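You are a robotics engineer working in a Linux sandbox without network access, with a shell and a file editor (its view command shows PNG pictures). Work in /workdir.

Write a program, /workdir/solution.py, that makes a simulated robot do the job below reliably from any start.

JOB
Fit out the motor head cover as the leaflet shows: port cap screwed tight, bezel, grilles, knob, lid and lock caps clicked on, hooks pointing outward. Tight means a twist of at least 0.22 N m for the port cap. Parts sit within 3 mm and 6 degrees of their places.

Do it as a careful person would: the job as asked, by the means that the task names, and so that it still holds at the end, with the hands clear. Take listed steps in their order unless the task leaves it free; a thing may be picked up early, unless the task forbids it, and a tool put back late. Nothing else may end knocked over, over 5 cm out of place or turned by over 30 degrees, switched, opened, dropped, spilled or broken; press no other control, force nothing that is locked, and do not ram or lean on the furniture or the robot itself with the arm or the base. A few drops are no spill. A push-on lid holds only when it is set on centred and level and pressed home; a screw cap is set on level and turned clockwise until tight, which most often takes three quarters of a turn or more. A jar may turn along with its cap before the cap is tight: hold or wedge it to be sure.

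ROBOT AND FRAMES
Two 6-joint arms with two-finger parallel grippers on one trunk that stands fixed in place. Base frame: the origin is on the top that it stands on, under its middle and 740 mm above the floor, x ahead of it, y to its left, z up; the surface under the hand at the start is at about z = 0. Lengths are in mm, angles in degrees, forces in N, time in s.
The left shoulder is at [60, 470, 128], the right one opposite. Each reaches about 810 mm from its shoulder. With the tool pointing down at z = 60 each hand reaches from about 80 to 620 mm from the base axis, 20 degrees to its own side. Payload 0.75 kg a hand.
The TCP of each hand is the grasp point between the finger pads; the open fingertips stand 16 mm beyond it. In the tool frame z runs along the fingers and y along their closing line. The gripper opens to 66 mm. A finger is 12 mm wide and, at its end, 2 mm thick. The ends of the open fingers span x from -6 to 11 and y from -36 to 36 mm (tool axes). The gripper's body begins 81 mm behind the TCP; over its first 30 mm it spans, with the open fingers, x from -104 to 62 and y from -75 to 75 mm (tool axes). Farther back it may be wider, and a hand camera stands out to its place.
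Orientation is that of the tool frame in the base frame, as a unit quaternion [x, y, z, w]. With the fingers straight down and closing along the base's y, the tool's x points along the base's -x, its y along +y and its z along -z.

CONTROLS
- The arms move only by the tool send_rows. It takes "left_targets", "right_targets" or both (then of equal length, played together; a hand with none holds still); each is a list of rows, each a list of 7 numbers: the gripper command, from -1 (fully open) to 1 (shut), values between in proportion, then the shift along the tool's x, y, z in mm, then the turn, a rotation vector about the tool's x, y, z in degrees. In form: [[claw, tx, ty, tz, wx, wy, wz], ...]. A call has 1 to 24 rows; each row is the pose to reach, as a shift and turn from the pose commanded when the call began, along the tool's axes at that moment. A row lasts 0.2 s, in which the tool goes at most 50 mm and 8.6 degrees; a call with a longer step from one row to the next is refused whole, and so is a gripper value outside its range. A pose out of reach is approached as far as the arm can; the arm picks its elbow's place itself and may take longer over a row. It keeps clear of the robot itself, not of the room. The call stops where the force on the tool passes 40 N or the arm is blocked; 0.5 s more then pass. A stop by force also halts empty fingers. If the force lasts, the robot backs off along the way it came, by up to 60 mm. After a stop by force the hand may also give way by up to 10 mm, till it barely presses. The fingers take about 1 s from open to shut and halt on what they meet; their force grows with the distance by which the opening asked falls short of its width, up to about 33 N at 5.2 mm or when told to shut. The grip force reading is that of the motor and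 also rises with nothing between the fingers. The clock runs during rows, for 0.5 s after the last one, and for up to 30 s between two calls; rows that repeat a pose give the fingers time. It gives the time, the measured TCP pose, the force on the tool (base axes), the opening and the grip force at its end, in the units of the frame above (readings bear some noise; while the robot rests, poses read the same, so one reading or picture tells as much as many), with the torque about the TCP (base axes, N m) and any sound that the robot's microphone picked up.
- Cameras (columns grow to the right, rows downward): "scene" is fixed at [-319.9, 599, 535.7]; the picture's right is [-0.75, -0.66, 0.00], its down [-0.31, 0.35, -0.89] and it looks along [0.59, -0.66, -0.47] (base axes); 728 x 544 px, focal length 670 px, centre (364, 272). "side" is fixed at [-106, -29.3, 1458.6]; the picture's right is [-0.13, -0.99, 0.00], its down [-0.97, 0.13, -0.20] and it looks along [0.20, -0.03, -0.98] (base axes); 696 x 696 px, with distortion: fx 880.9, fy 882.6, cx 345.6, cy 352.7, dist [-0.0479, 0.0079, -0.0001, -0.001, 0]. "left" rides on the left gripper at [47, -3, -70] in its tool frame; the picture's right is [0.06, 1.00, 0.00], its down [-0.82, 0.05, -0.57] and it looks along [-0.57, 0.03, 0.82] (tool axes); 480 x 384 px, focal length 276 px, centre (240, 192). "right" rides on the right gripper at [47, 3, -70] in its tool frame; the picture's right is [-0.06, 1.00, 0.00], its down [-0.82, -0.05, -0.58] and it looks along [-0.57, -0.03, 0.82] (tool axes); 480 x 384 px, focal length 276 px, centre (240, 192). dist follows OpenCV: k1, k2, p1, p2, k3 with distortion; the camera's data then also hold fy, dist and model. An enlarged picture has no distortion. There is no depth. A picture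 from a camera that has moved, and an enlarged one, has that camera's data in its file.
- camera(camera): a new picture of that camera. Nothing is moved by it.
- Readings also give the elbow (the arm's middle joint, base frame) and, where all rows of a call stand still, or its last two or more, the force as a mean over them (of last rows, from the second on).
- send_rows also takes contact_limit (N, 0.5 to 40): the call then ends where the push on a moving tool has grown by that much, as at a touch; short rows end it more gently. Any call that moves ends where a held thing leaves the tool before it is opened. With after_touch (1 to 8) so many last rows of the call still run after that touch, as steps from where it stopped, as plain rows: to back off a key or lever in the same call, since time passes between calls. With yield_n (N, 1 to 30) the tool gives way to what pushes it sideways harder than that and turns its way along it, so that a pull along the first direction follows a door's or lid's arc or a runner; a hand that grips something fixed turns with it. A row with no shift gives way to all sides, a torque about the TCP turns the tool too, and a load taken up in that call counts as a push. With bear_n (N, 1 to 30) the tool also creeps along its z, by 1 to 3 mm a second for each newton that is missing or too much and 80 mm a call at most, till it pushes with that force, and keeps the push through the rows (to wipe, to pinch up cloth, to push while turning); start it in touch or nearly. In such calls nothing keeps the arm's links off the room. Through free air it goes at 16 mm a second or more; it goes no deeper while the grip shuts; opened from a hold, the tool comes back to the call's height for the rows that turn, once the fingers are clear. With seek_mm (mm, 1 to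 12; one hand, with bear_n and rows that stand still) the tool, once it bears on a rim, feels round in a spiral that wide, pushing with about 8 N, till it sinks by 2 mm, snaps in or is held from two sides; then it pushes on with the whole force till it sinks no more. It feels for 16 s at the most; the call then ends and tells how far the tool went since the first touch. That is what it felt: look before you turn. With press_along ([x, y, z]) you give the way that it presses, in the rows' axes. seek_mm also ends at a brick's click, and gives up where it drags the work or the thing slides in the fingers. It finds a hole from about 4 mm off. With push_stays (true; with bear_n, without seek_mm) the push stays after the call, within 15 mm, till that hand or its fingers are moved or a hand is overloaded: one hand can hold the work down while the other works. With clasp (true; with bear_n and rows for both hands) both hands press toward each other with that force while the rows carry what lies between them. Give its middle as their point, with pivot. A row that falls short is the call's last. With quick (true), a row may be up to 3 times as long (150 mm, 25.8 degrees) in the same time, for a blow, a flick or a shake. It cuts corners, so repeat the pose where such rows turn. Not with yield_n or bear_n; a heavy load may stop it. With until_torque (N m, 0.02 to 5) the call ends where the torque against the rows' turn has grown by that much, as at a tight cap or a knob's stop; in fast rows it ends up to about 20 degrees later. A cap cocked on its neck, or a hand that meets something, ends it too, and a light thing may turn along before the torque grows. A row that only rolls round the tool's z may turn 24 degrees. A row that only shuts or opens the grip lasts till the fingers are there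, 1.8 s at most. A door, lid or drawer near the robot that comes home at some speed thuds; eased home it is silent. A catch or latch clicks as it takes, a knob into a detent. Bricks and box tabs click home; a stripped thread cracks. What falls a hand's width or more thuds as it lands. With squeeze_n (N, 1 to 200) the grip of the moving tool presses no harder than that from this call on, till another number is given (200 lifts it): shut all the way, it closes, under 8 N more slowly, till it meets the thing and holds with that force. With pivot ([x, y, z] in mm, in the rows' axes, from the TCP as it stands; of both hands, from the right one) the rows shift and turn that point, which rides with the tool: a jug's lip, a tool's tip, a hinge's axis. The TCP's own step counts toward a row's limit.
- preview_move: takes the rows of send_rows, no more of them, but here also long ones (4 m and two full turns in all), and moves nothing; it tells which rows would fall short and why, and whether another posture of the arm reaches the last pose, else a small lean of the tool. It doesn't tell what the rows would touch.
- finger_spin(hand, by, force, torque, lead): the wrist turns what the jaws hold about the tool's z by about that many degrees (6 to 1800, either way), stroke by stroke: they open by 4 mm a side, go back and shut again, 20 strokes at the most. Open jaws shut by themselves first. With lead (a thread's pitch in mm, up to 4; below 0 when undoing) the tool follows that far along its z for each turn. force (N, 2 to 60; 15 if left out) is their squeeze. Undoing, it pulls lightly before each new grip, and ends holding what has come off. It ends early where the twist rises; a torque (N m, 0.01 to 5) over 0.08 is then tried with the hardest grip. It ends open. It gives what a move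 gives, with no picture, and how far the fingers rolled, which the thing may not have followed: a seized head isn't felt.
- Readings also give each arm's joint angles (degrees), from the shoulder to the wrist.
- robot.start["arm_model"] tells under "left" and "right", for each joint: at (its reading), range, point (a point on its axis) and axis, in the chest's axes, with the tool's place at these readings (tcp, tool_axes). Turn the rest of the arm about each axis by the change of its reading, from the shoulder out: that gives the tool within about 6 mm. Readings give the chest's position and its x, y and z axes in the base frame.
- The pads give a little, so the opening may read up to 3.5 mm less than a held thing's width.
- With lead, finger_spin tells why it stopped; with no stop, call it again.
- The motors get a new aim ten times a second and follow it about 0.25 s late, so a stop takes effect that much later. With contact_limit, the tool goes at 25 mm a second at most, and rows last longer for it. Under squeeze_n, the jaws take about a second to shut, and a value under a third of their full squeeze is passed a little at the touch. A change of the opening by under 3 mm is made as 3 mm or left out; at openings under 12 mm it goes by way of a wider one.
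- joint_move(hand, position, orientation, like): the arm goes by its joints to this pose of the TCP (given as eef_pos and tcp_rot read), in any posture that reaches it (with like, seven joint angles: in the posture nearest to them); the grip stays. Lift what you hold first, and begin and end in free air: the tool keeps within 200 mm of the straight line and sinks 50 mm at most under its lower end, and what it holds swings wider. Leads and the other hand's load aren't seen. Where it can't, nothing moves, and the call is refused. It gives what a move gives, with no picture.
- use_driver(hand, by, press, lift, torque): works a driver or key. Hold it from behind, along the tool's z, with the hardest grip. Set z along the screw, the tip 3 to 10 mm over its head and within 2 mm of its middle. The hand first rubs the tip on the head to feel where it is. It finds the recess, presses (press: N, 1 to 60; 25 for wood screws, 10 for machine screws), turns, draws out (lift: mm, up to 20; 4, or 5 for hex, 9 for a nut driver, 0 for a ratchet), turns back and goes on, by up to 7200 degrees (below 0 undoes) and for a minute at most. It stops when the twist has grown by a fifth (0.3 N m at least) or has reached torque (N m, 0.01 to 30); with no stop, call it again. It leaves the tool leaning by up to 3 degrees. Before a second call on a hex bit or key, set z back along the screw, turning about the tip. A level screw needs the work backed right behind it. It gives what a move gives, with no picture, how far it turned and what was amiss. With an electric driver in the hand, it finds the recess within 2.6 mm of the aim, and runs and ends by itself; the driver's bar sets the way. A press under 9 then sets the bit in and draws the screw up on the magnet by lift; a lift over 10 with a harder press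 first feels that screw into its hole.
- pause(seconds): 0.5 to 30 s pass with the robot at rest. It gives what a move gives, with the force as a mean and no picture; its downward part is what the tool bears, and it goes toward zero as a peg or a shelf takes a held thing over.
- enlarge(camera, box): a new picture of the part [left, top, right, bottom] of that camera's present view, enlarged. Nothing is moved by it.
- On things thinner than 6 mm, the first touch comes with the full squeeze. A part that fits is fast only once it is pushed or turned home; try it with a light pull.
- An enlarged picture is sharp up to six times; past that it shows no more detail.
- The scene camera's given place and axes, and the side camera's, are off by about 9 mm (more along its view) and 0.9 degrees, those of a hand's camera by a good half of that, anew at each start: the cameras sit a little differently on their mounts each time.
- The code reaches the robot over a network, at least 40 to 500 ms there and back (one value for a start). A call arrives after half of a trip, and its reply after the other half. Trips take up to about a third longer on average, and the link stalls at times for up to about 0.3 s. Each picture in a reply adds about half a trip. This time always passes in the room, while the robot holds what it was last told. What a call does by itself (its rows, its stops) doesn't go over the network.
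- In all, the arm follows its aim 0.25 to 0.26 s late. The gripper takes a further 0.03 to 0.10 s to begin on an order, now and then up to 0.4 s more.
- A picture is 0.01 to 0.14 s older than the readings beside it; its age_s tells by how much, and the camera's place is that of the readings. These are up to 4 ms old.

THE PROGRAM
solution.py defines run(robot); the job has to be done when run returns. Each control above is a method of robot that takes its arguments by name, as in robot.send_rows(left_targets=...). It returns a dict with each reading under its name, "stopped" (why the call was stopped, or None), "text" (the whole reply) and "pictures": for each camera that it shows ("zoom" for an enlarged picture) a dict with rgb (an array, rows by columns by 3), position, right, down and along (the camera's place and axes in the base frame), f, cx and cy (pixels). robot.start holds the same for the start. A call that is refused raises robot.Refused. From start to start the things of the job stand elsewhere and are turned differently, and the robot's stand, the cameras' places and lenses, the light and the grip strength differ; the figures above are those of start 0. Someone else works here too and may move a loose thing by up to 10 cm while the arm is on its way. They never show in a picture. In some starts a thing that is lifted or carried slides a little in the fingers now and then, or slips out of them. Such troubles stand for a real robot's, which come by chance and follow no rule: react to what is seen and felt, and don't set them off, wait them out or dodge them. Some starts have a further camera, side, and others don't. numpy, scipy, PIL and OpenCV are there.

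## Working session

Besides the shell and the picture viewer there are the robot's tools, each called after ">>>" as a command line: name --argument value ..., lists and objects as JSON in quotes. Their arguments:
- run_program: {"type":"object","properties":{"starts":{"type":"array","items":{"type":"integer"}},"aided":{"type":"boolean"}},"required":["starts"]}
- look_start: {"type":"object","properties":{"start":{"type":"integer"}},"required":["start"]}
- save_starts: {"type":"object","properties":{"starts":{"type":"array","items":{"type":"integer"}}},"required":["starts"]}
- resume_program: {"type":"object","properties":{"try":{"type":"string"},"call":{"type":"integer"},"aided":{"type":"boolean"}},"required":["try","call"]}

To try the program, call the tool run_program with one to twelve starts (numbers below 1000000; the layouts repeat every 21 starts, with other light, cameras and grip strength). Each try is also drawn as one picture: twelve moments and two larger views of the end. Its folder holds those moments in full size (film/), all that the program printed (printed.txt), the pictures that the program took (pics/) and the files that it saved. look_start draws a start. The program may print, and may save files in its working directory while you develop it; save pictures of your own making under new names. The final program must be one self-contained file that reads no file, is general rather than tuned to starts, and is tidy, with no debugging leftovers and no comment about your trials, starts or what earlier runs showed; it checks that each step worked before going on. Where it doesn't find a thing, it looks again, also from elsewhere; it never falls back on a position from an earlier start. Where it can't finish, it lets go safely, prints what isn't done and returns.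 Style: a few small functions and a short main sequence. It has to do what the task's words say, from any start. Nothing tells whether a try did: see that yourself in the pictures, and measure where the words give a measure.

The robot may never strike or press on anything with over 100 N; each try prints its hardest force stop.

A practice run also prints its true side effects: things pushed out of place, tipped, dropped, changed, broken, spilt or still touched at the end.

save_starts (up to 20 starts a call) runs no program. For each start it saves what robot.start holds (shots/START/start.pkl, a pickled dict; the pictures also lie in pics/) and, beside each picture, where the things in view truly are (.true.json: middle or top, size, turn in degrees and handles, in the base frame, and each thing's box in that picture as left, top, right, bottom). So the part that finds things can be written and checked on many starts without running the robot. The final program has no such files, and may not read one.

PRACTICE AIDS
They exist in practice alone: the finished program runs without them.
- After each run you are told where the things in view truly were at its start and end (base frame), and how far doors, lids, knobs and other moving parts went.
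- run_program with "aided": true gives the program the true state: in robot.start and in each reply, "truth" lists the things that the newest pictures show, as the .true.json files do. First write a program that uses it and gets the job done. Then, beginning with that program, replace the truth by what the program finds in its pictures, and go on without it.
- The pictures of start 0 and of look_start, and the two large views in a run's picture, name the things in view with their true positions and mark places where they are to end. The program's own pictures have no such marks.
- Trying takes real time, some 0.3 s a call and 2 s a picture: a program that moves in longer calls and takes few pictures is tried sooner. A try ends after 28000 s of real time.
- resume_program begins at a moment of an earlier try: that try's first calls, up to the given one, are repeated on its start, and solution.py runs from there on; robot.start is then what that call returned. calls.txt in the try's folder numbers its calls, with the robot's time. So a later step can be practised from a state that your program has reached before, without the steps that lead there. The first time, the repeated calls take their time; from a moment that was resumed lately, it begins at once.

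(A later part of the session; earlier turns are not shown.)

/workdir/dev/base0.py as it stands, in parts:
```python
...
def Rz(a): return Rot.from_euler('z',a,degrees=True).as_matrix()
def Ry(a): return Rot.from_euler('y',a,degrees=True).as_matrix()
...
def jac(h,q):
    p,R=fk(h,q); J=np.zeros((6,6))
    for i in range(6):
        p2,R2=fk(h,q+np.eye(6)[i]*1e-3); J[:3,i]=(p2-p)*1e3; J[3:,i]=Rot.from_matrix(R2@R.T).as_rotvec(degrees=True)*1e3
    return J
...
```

View /workdir/pics/m.png

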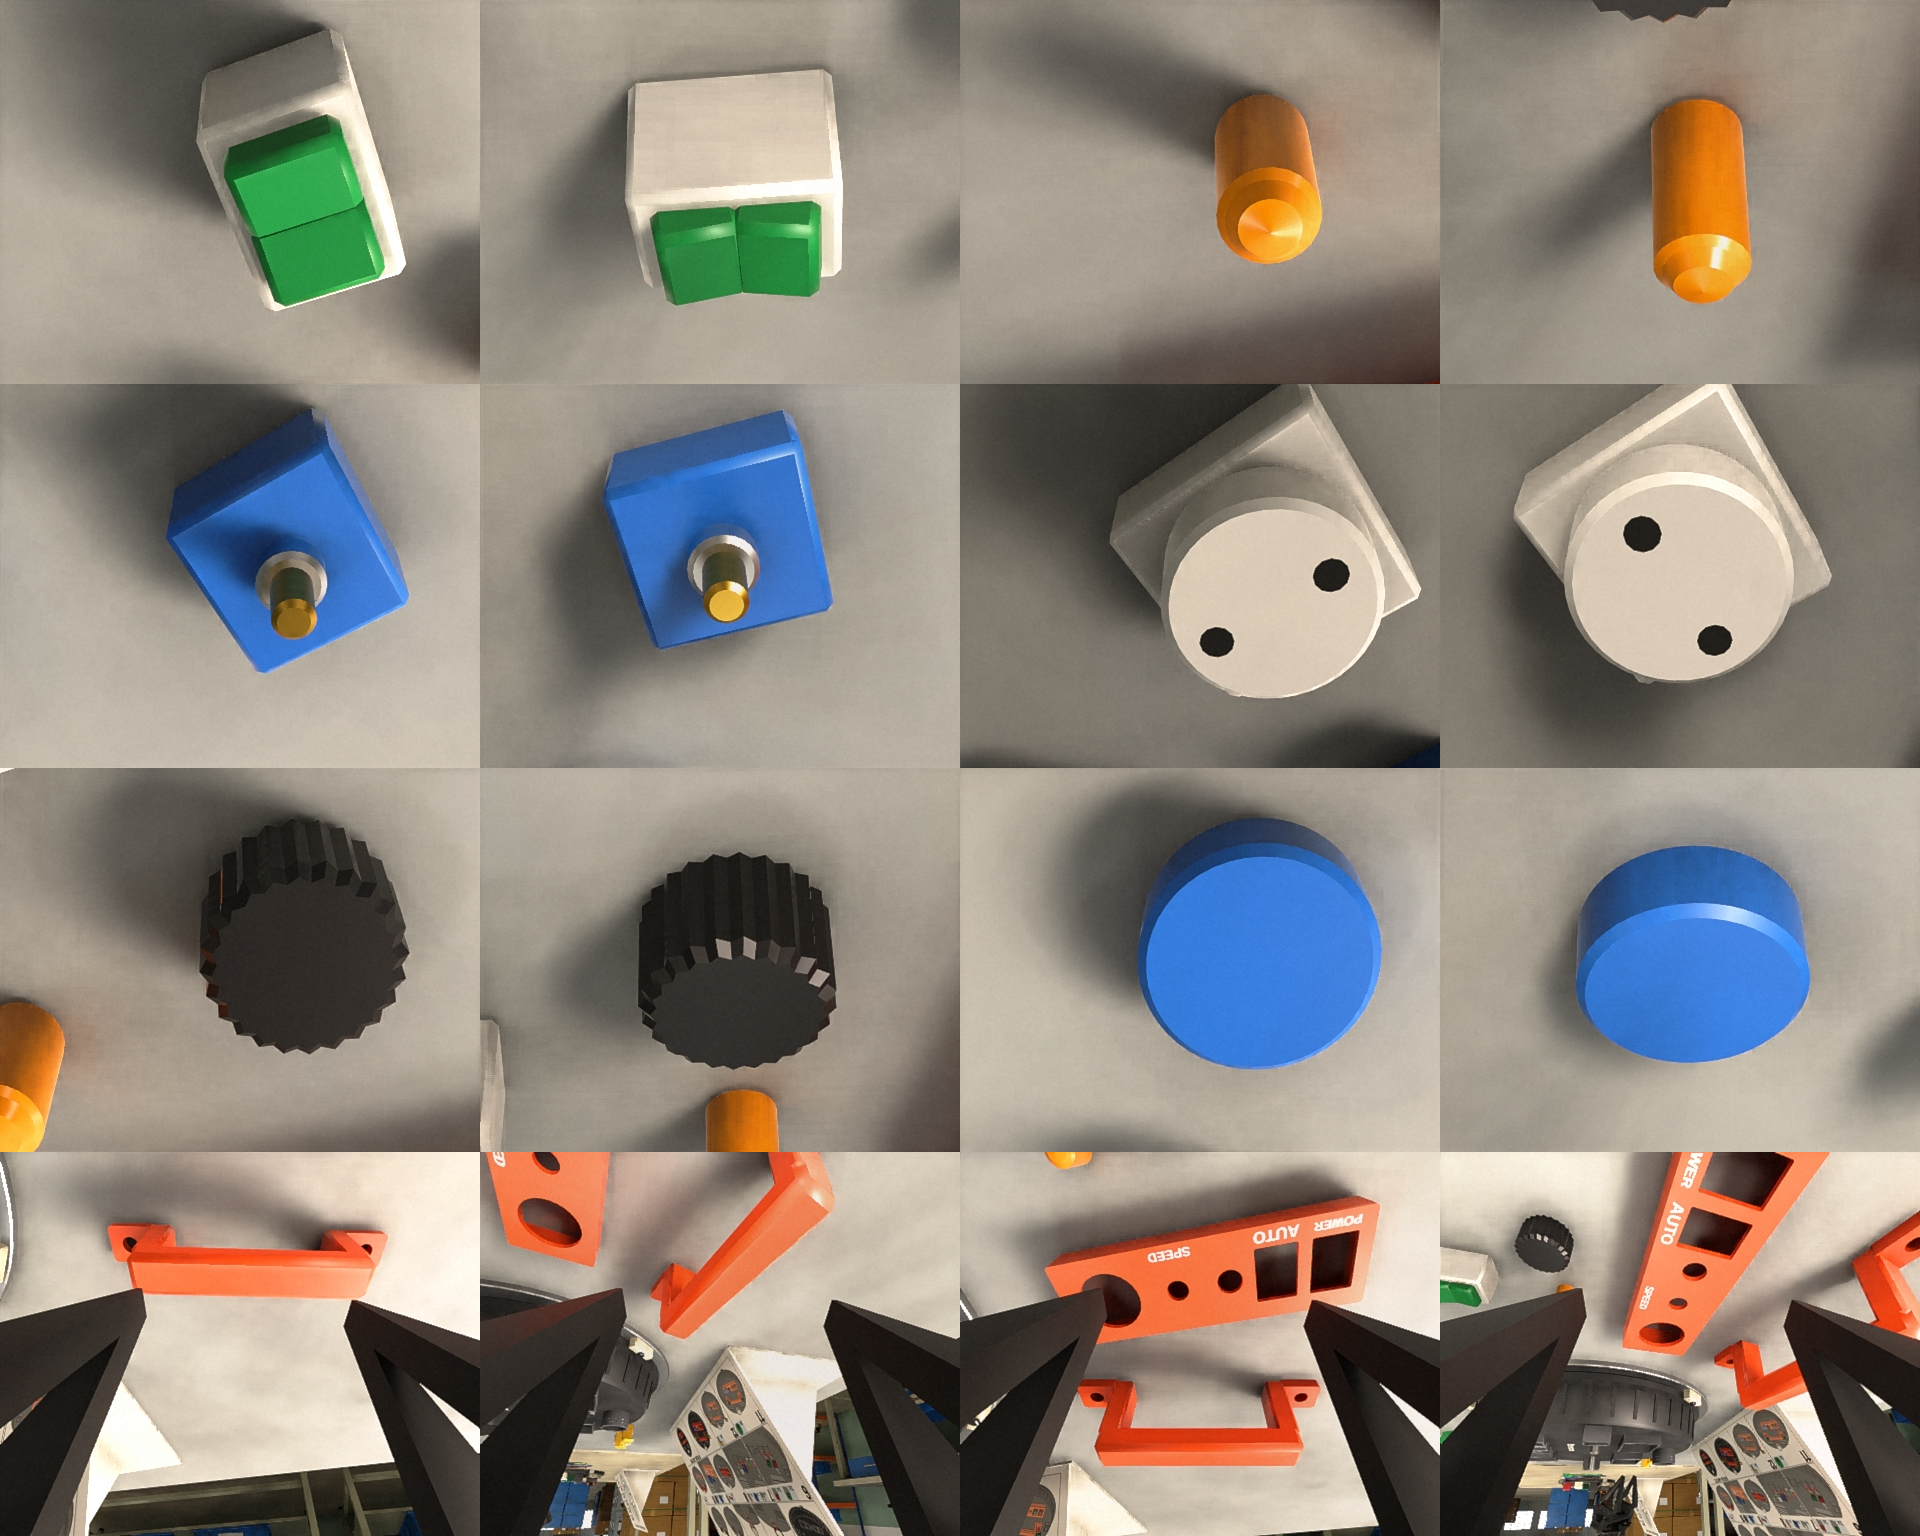

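View /workdir/pics/m2.png

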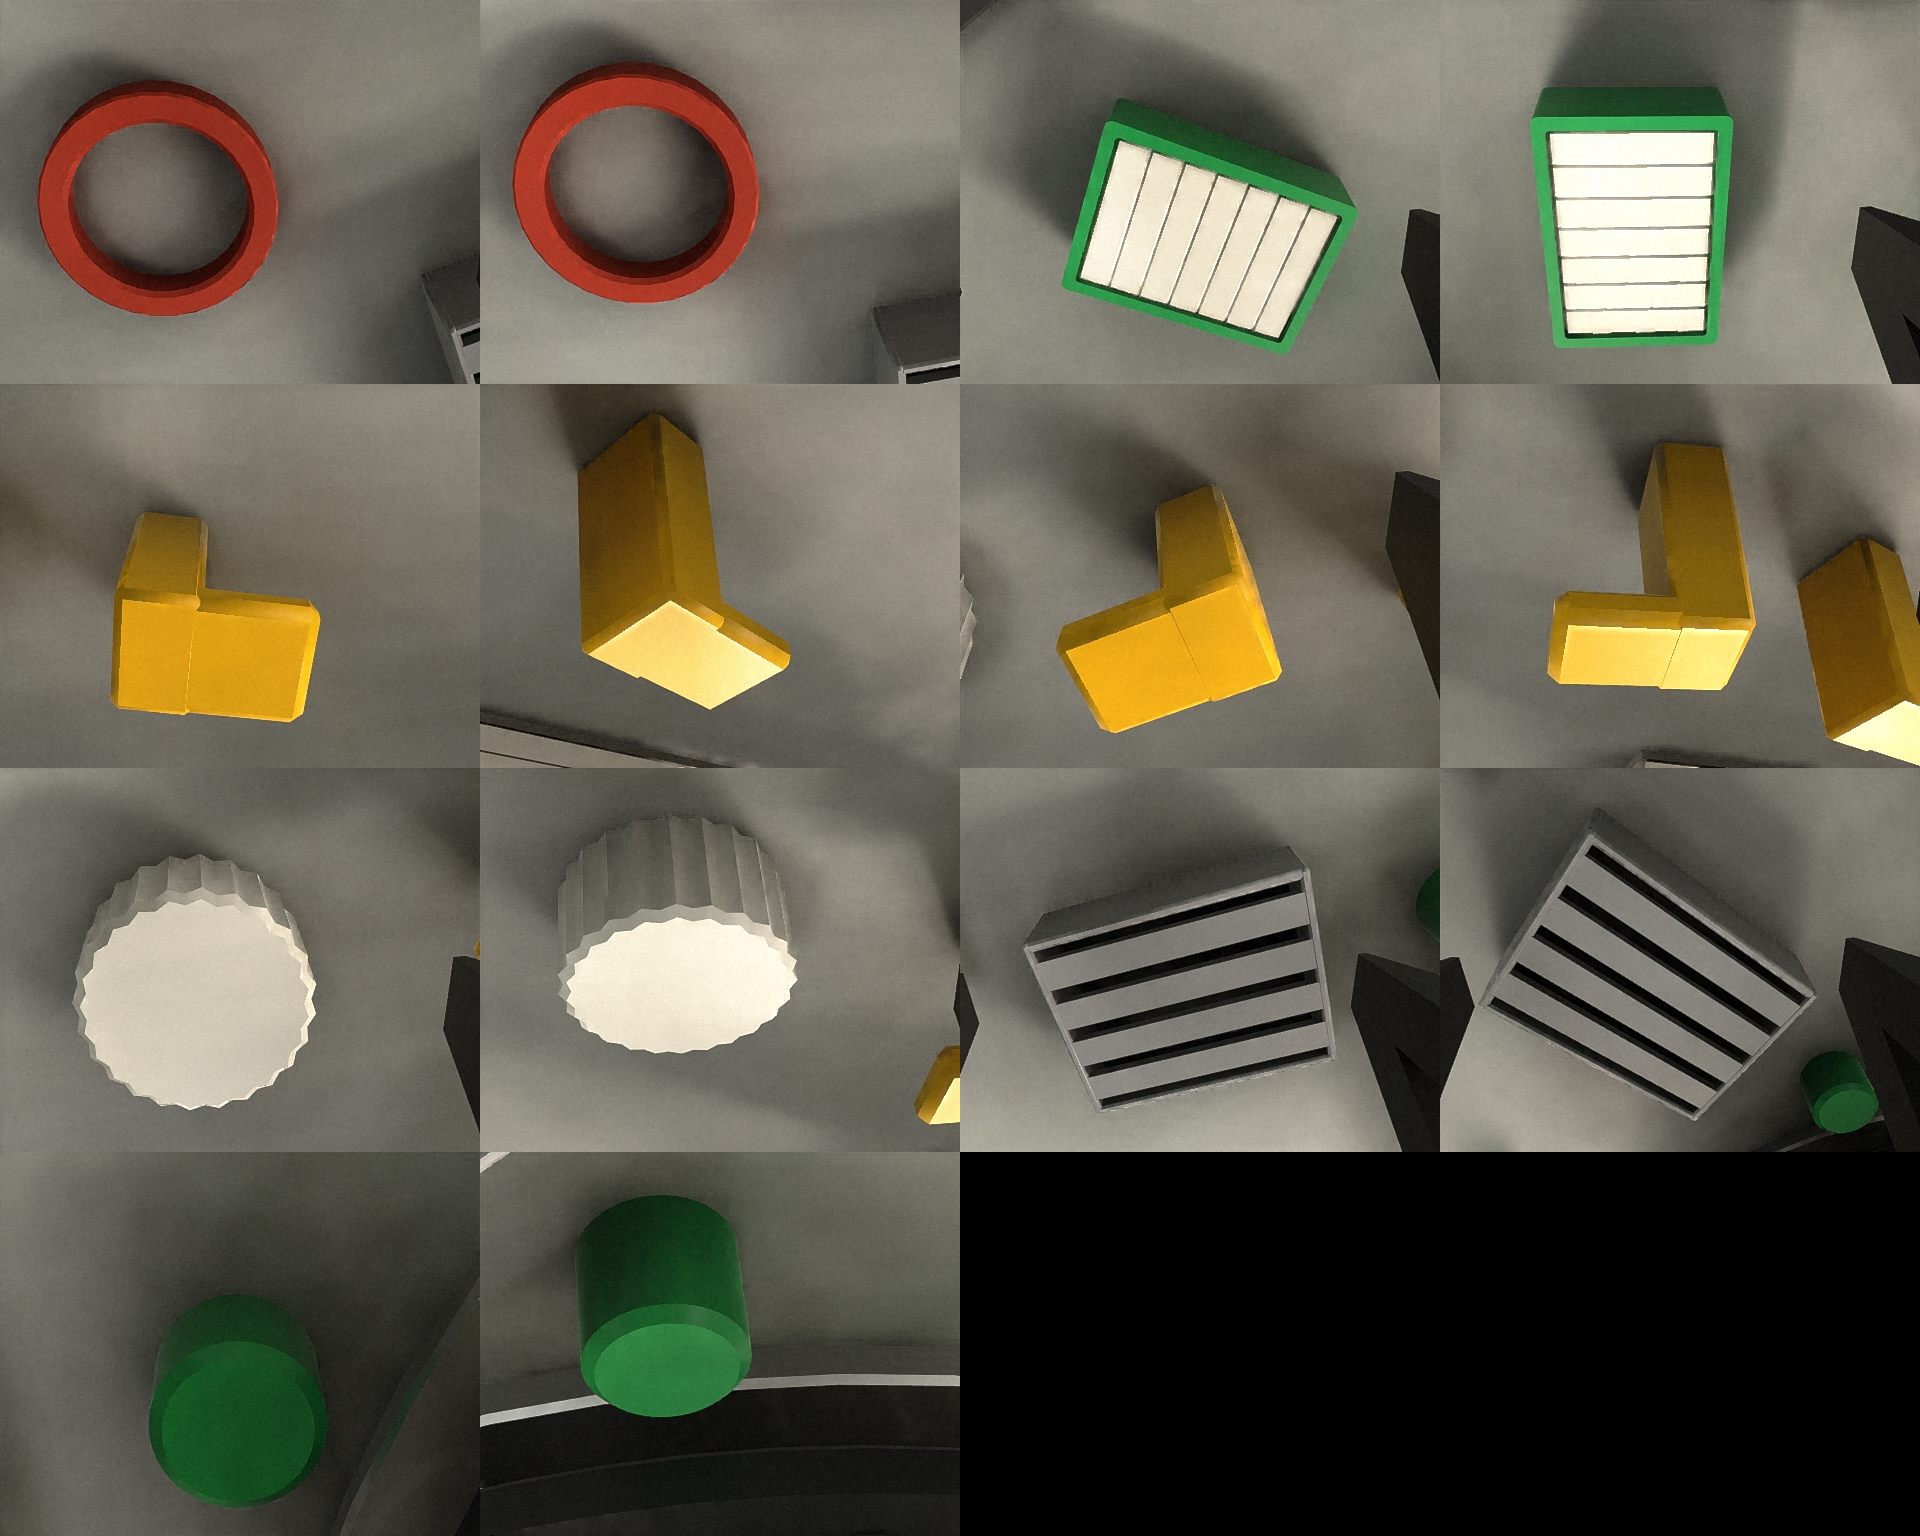

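View /workdir/pics/m3.png

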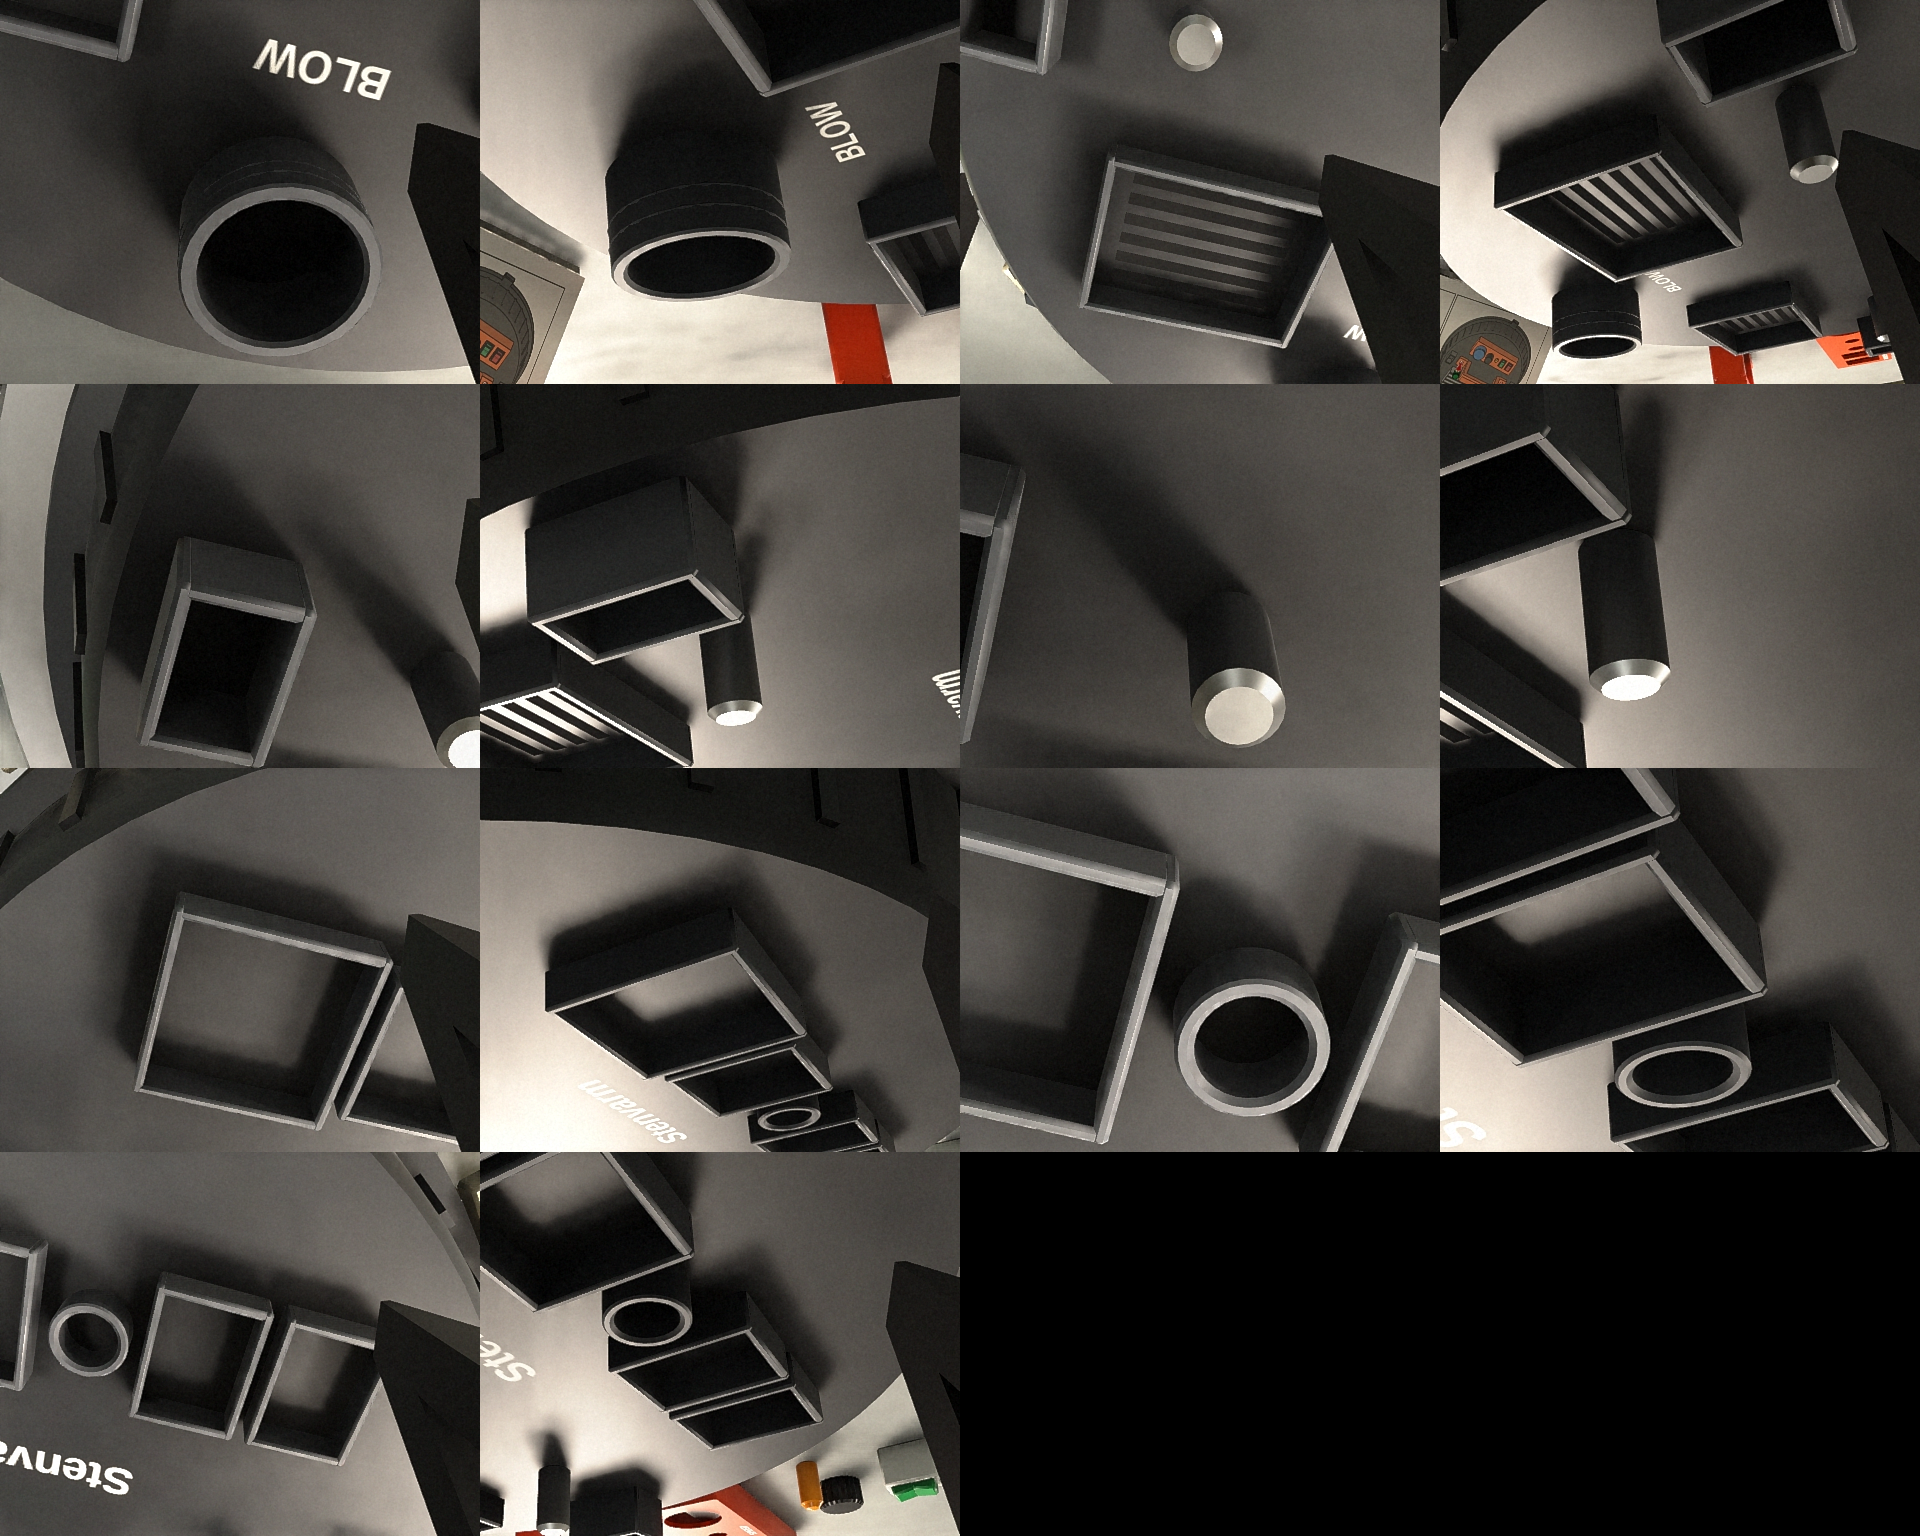

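```bash
cd /workdir
python3 - <<'EOF'
import sys; sys.path.insert(0,'dev')
from base0 import *
import cv2
log=pickle.load(open('runs/005_start0/jid.pkl','rb'))
qc=np.array([l[1] for l in log]);qm=np.array([l[2] for l in log]);qr=np.array([np.delete(l[3],2) for l in log])
tau=np.array([ (np.diag([1e-3*57.3]*3+[1]*3)@jac('right',l[2])).T@np.r_[l[4],l[5]] for l in log])
np.set_printoptions(precision=3)
print('ik-read',(qm-qr).mean(0),(qm-qr).std(0))
for j in range(6):
    A=np.c_[np.radians(qc-qm)[:,j],np.ones(len(qc))]; k=np.linalg.lstsq(A,-tau[:,j],rcond=None)[0]; print(j,k,(A@k+tau[:,j]).std())
W=np.full((1080,1400,3),255,np.uint8)
for j in range(6):
    sc=50 if j<3 else 20
    for arr,col in((qc,(0,0,255)),(qm,(255,0,0))):
        pts=np.c_[np.arange(len(qc))*4+20,j*180+90-(arr[:,j]-qc[-1,j])*sc].astype(np.int32); cv2.polylines(W,[pts],False,col,1,cv2.LINE_AA)
cv2.imwrite('pics/m.png',W)
EOF
```

```text
ik-read [-0.008 -0.094  0.113  0.029 -0.056  0.028] [0.043 0.041 0.055 0.06  0.067 0.082]
0 [28.506 -0.013] 0.21007398667379934
1 [39.289  0.424] 0.31374206375388985
2 [121.622   1.065] 0.7095506217940278
3 [5.199 0.01 ] 0.10983274825258821
4 [29.989 -0.059] 0.425939242247432
5 [4.55  0.001] 0.039809576990304574
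```

View /workdir/pics/m.png

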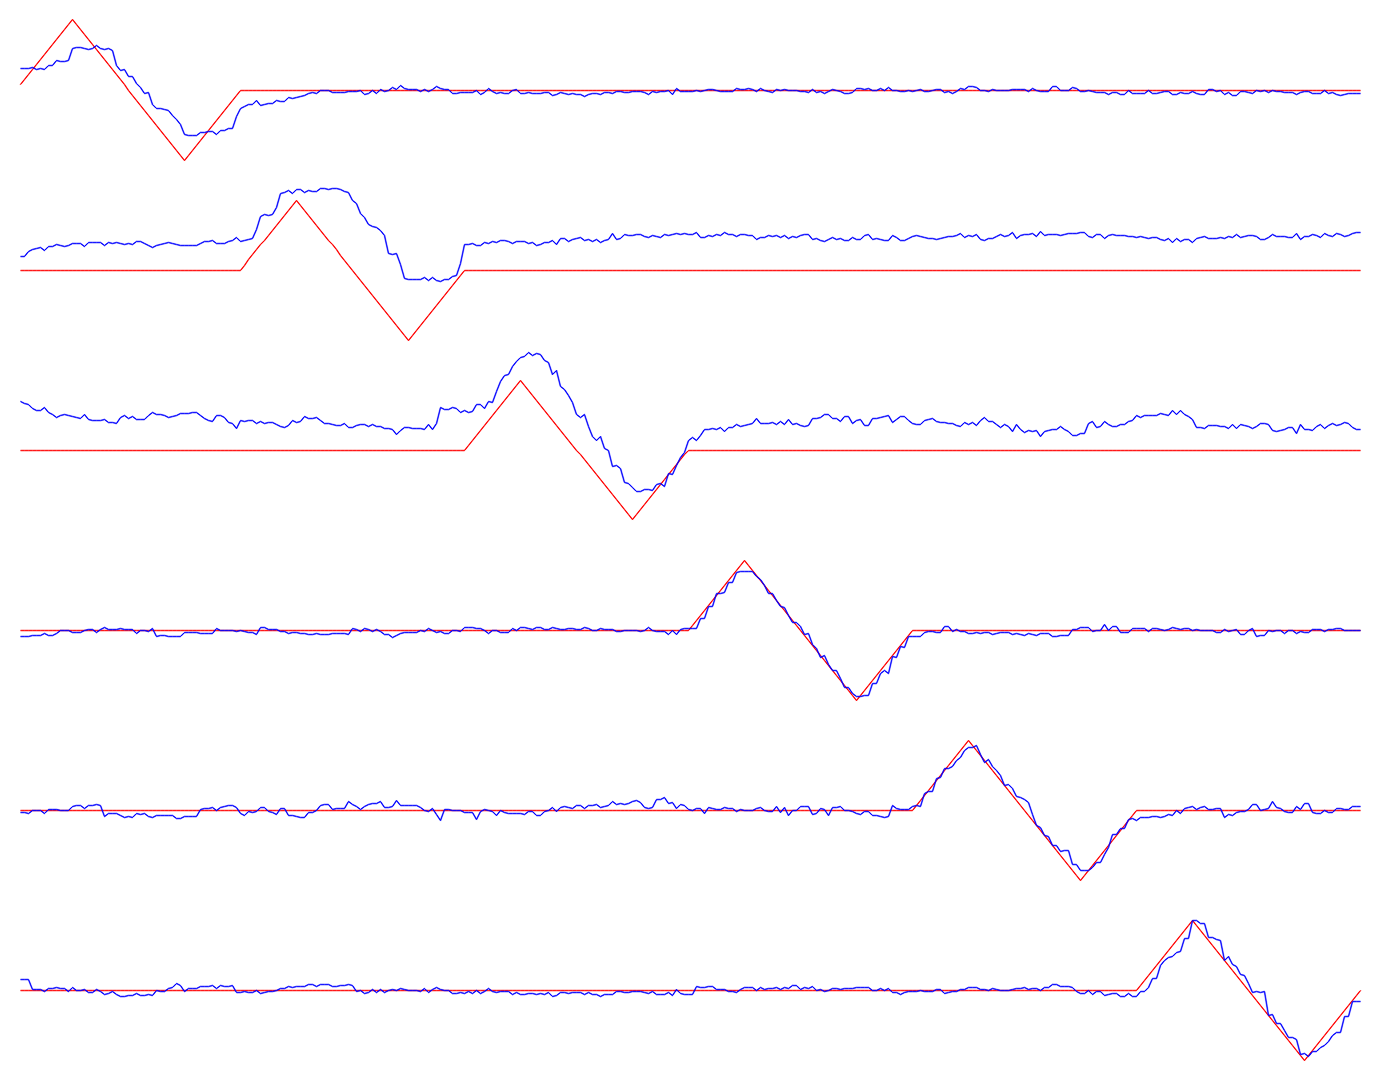

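```bash
cd /workdir && cat > dev/covfit.py <<'EOF'
import sys; sys.path.insert(0,'/workdir/dev')
from base0 import *
import cv2, json, glob
from scipy.optimize import least_squares
side=dict(position=np.array([-106.,-29.3,1458.6]),right=np.array([-0.1289,-0.9917,0]),down=np.array([-0.9707,0.1262,-0.2047]),along=np.array([0.203,-0.0264,-0.9788]),f=2911.2,cx=299.8,cy=571.9)
def back(p,u,v,z):
    d=p['along']+p['right']*(u-p['cx'])/p['f']+p['down']*(v-p['cy'])/p['f']; return p['position']+d*(z-p['position'][2])/d[2]
if __name__=='__main__':
    H=50
    a,b=back(side,187.5,335,H+22),back(side,507,296,H+22); c=(a+b)/2; yaw=np.degrees(np.arctan2(*(a-b)[1::-1]))-90; print(c,yaw,np.linalg.norm(a-b))
    P=dict(port=[(321,122,22),(287,125,22),(356,121,22)],fl=[(147,203,14),(267,189,14),(276,272,14),(157,287,14)],fr=[(391,173,14),(509,158,14),(521,241,14),(402,256,14)],
      hl=[(93,324,18),(129,320,18),(134,371,18),(98,376,18)],hr=[(558,265,18),(594,261,18),(602,312,18),(566,317,18)],
      s1=[(213,449,12),(260,443,12),(268,504,12),(220,510,12)],s2=[(269,441,12),(316,436,12),(324,497,12),(277,503,12)],lens=[(345,463,12),(328,465,12),(361,461,12)],
      ctl=[(368,429,12),(426,422,12),(434,483,12),(375,490,12)],out=[(433,413,12),(511,404,12),(521,481,12),(443,490,12)],edge=[(321,71,0),(80,360,0),(616,300,0),(375,586,0)],txt=[(301,390,0),(410,378,0)])
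    for k,v in P.items(): print(k,[(Rz(-yaw)@(back(side,u,w,H+z)-c))[:2].round(1).tolist() for u,w,z in v])
EOF
python3 dev/covfit.py; python3 - <<'EOF'
from PIL import Image
import numpy as np
W=Image.new('RGB',(320*6,256*4))
for i in range(12):
  for j,h in enumerate(('left','right')):
    W.paste(Image.open(f'/workdir/shots/{i+1}/pics/000_{h}.png').resize((320,256)),(((2*i+j)%6)*320,((2*i+j)//6)*256))
W.save('/workdir/pics/m.png')
EOF
```

```text
[ 307.3 -106.9   72. ] -0.16831182374752984 159.73826205946978
port [[102.1, 0.1], [102.7, 17.3], [100.4, -17.4]]
fl [[73.4, 91.9], [73.2, 31.2], [29.3, 32.1], [29.1, 92.1]]
fr [[73.7, -31.9], [74.1, -92.0], [30.0, -91.8], [29.7, -31.5]]
hl [[12.7, 125.8], [12.6, 107.8], [-13.9, 108.4], [-14.2, 126.3]]
hr [[14.0, -107.8], [13.8, -126.0], [-13.0, -126.0], [-13.3, -107.9]]
s1 [[-56.8, 74.3], [-56.7, 50.9], [-87.9, 50.8], [-88.0, 74.6]]
s2 [[-56.2, 46.3], [-56.6, 22.9], [-87.9, 23.0], [-88.0, 46.3]]
lens [[-72.1, 10.5], [-72.0, 18.9], [-72.1, 2.5]]
ctl [[-56.3, -3.1], [-56.4, -32.0], [-87.7, -31.8], [-87.5, -2.4]]
out [[-52.3, -36.1], [-52.6, -75.1], [-92.1, -74.5], [-91.8, -35.7]]
edge [[137.7, -4.6], [0.4, 135.0], [-2.4, -136.6], [-133.0, 3.3]]
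txt [[-29.0, 26.9], [-29.7, -28.1]]
```

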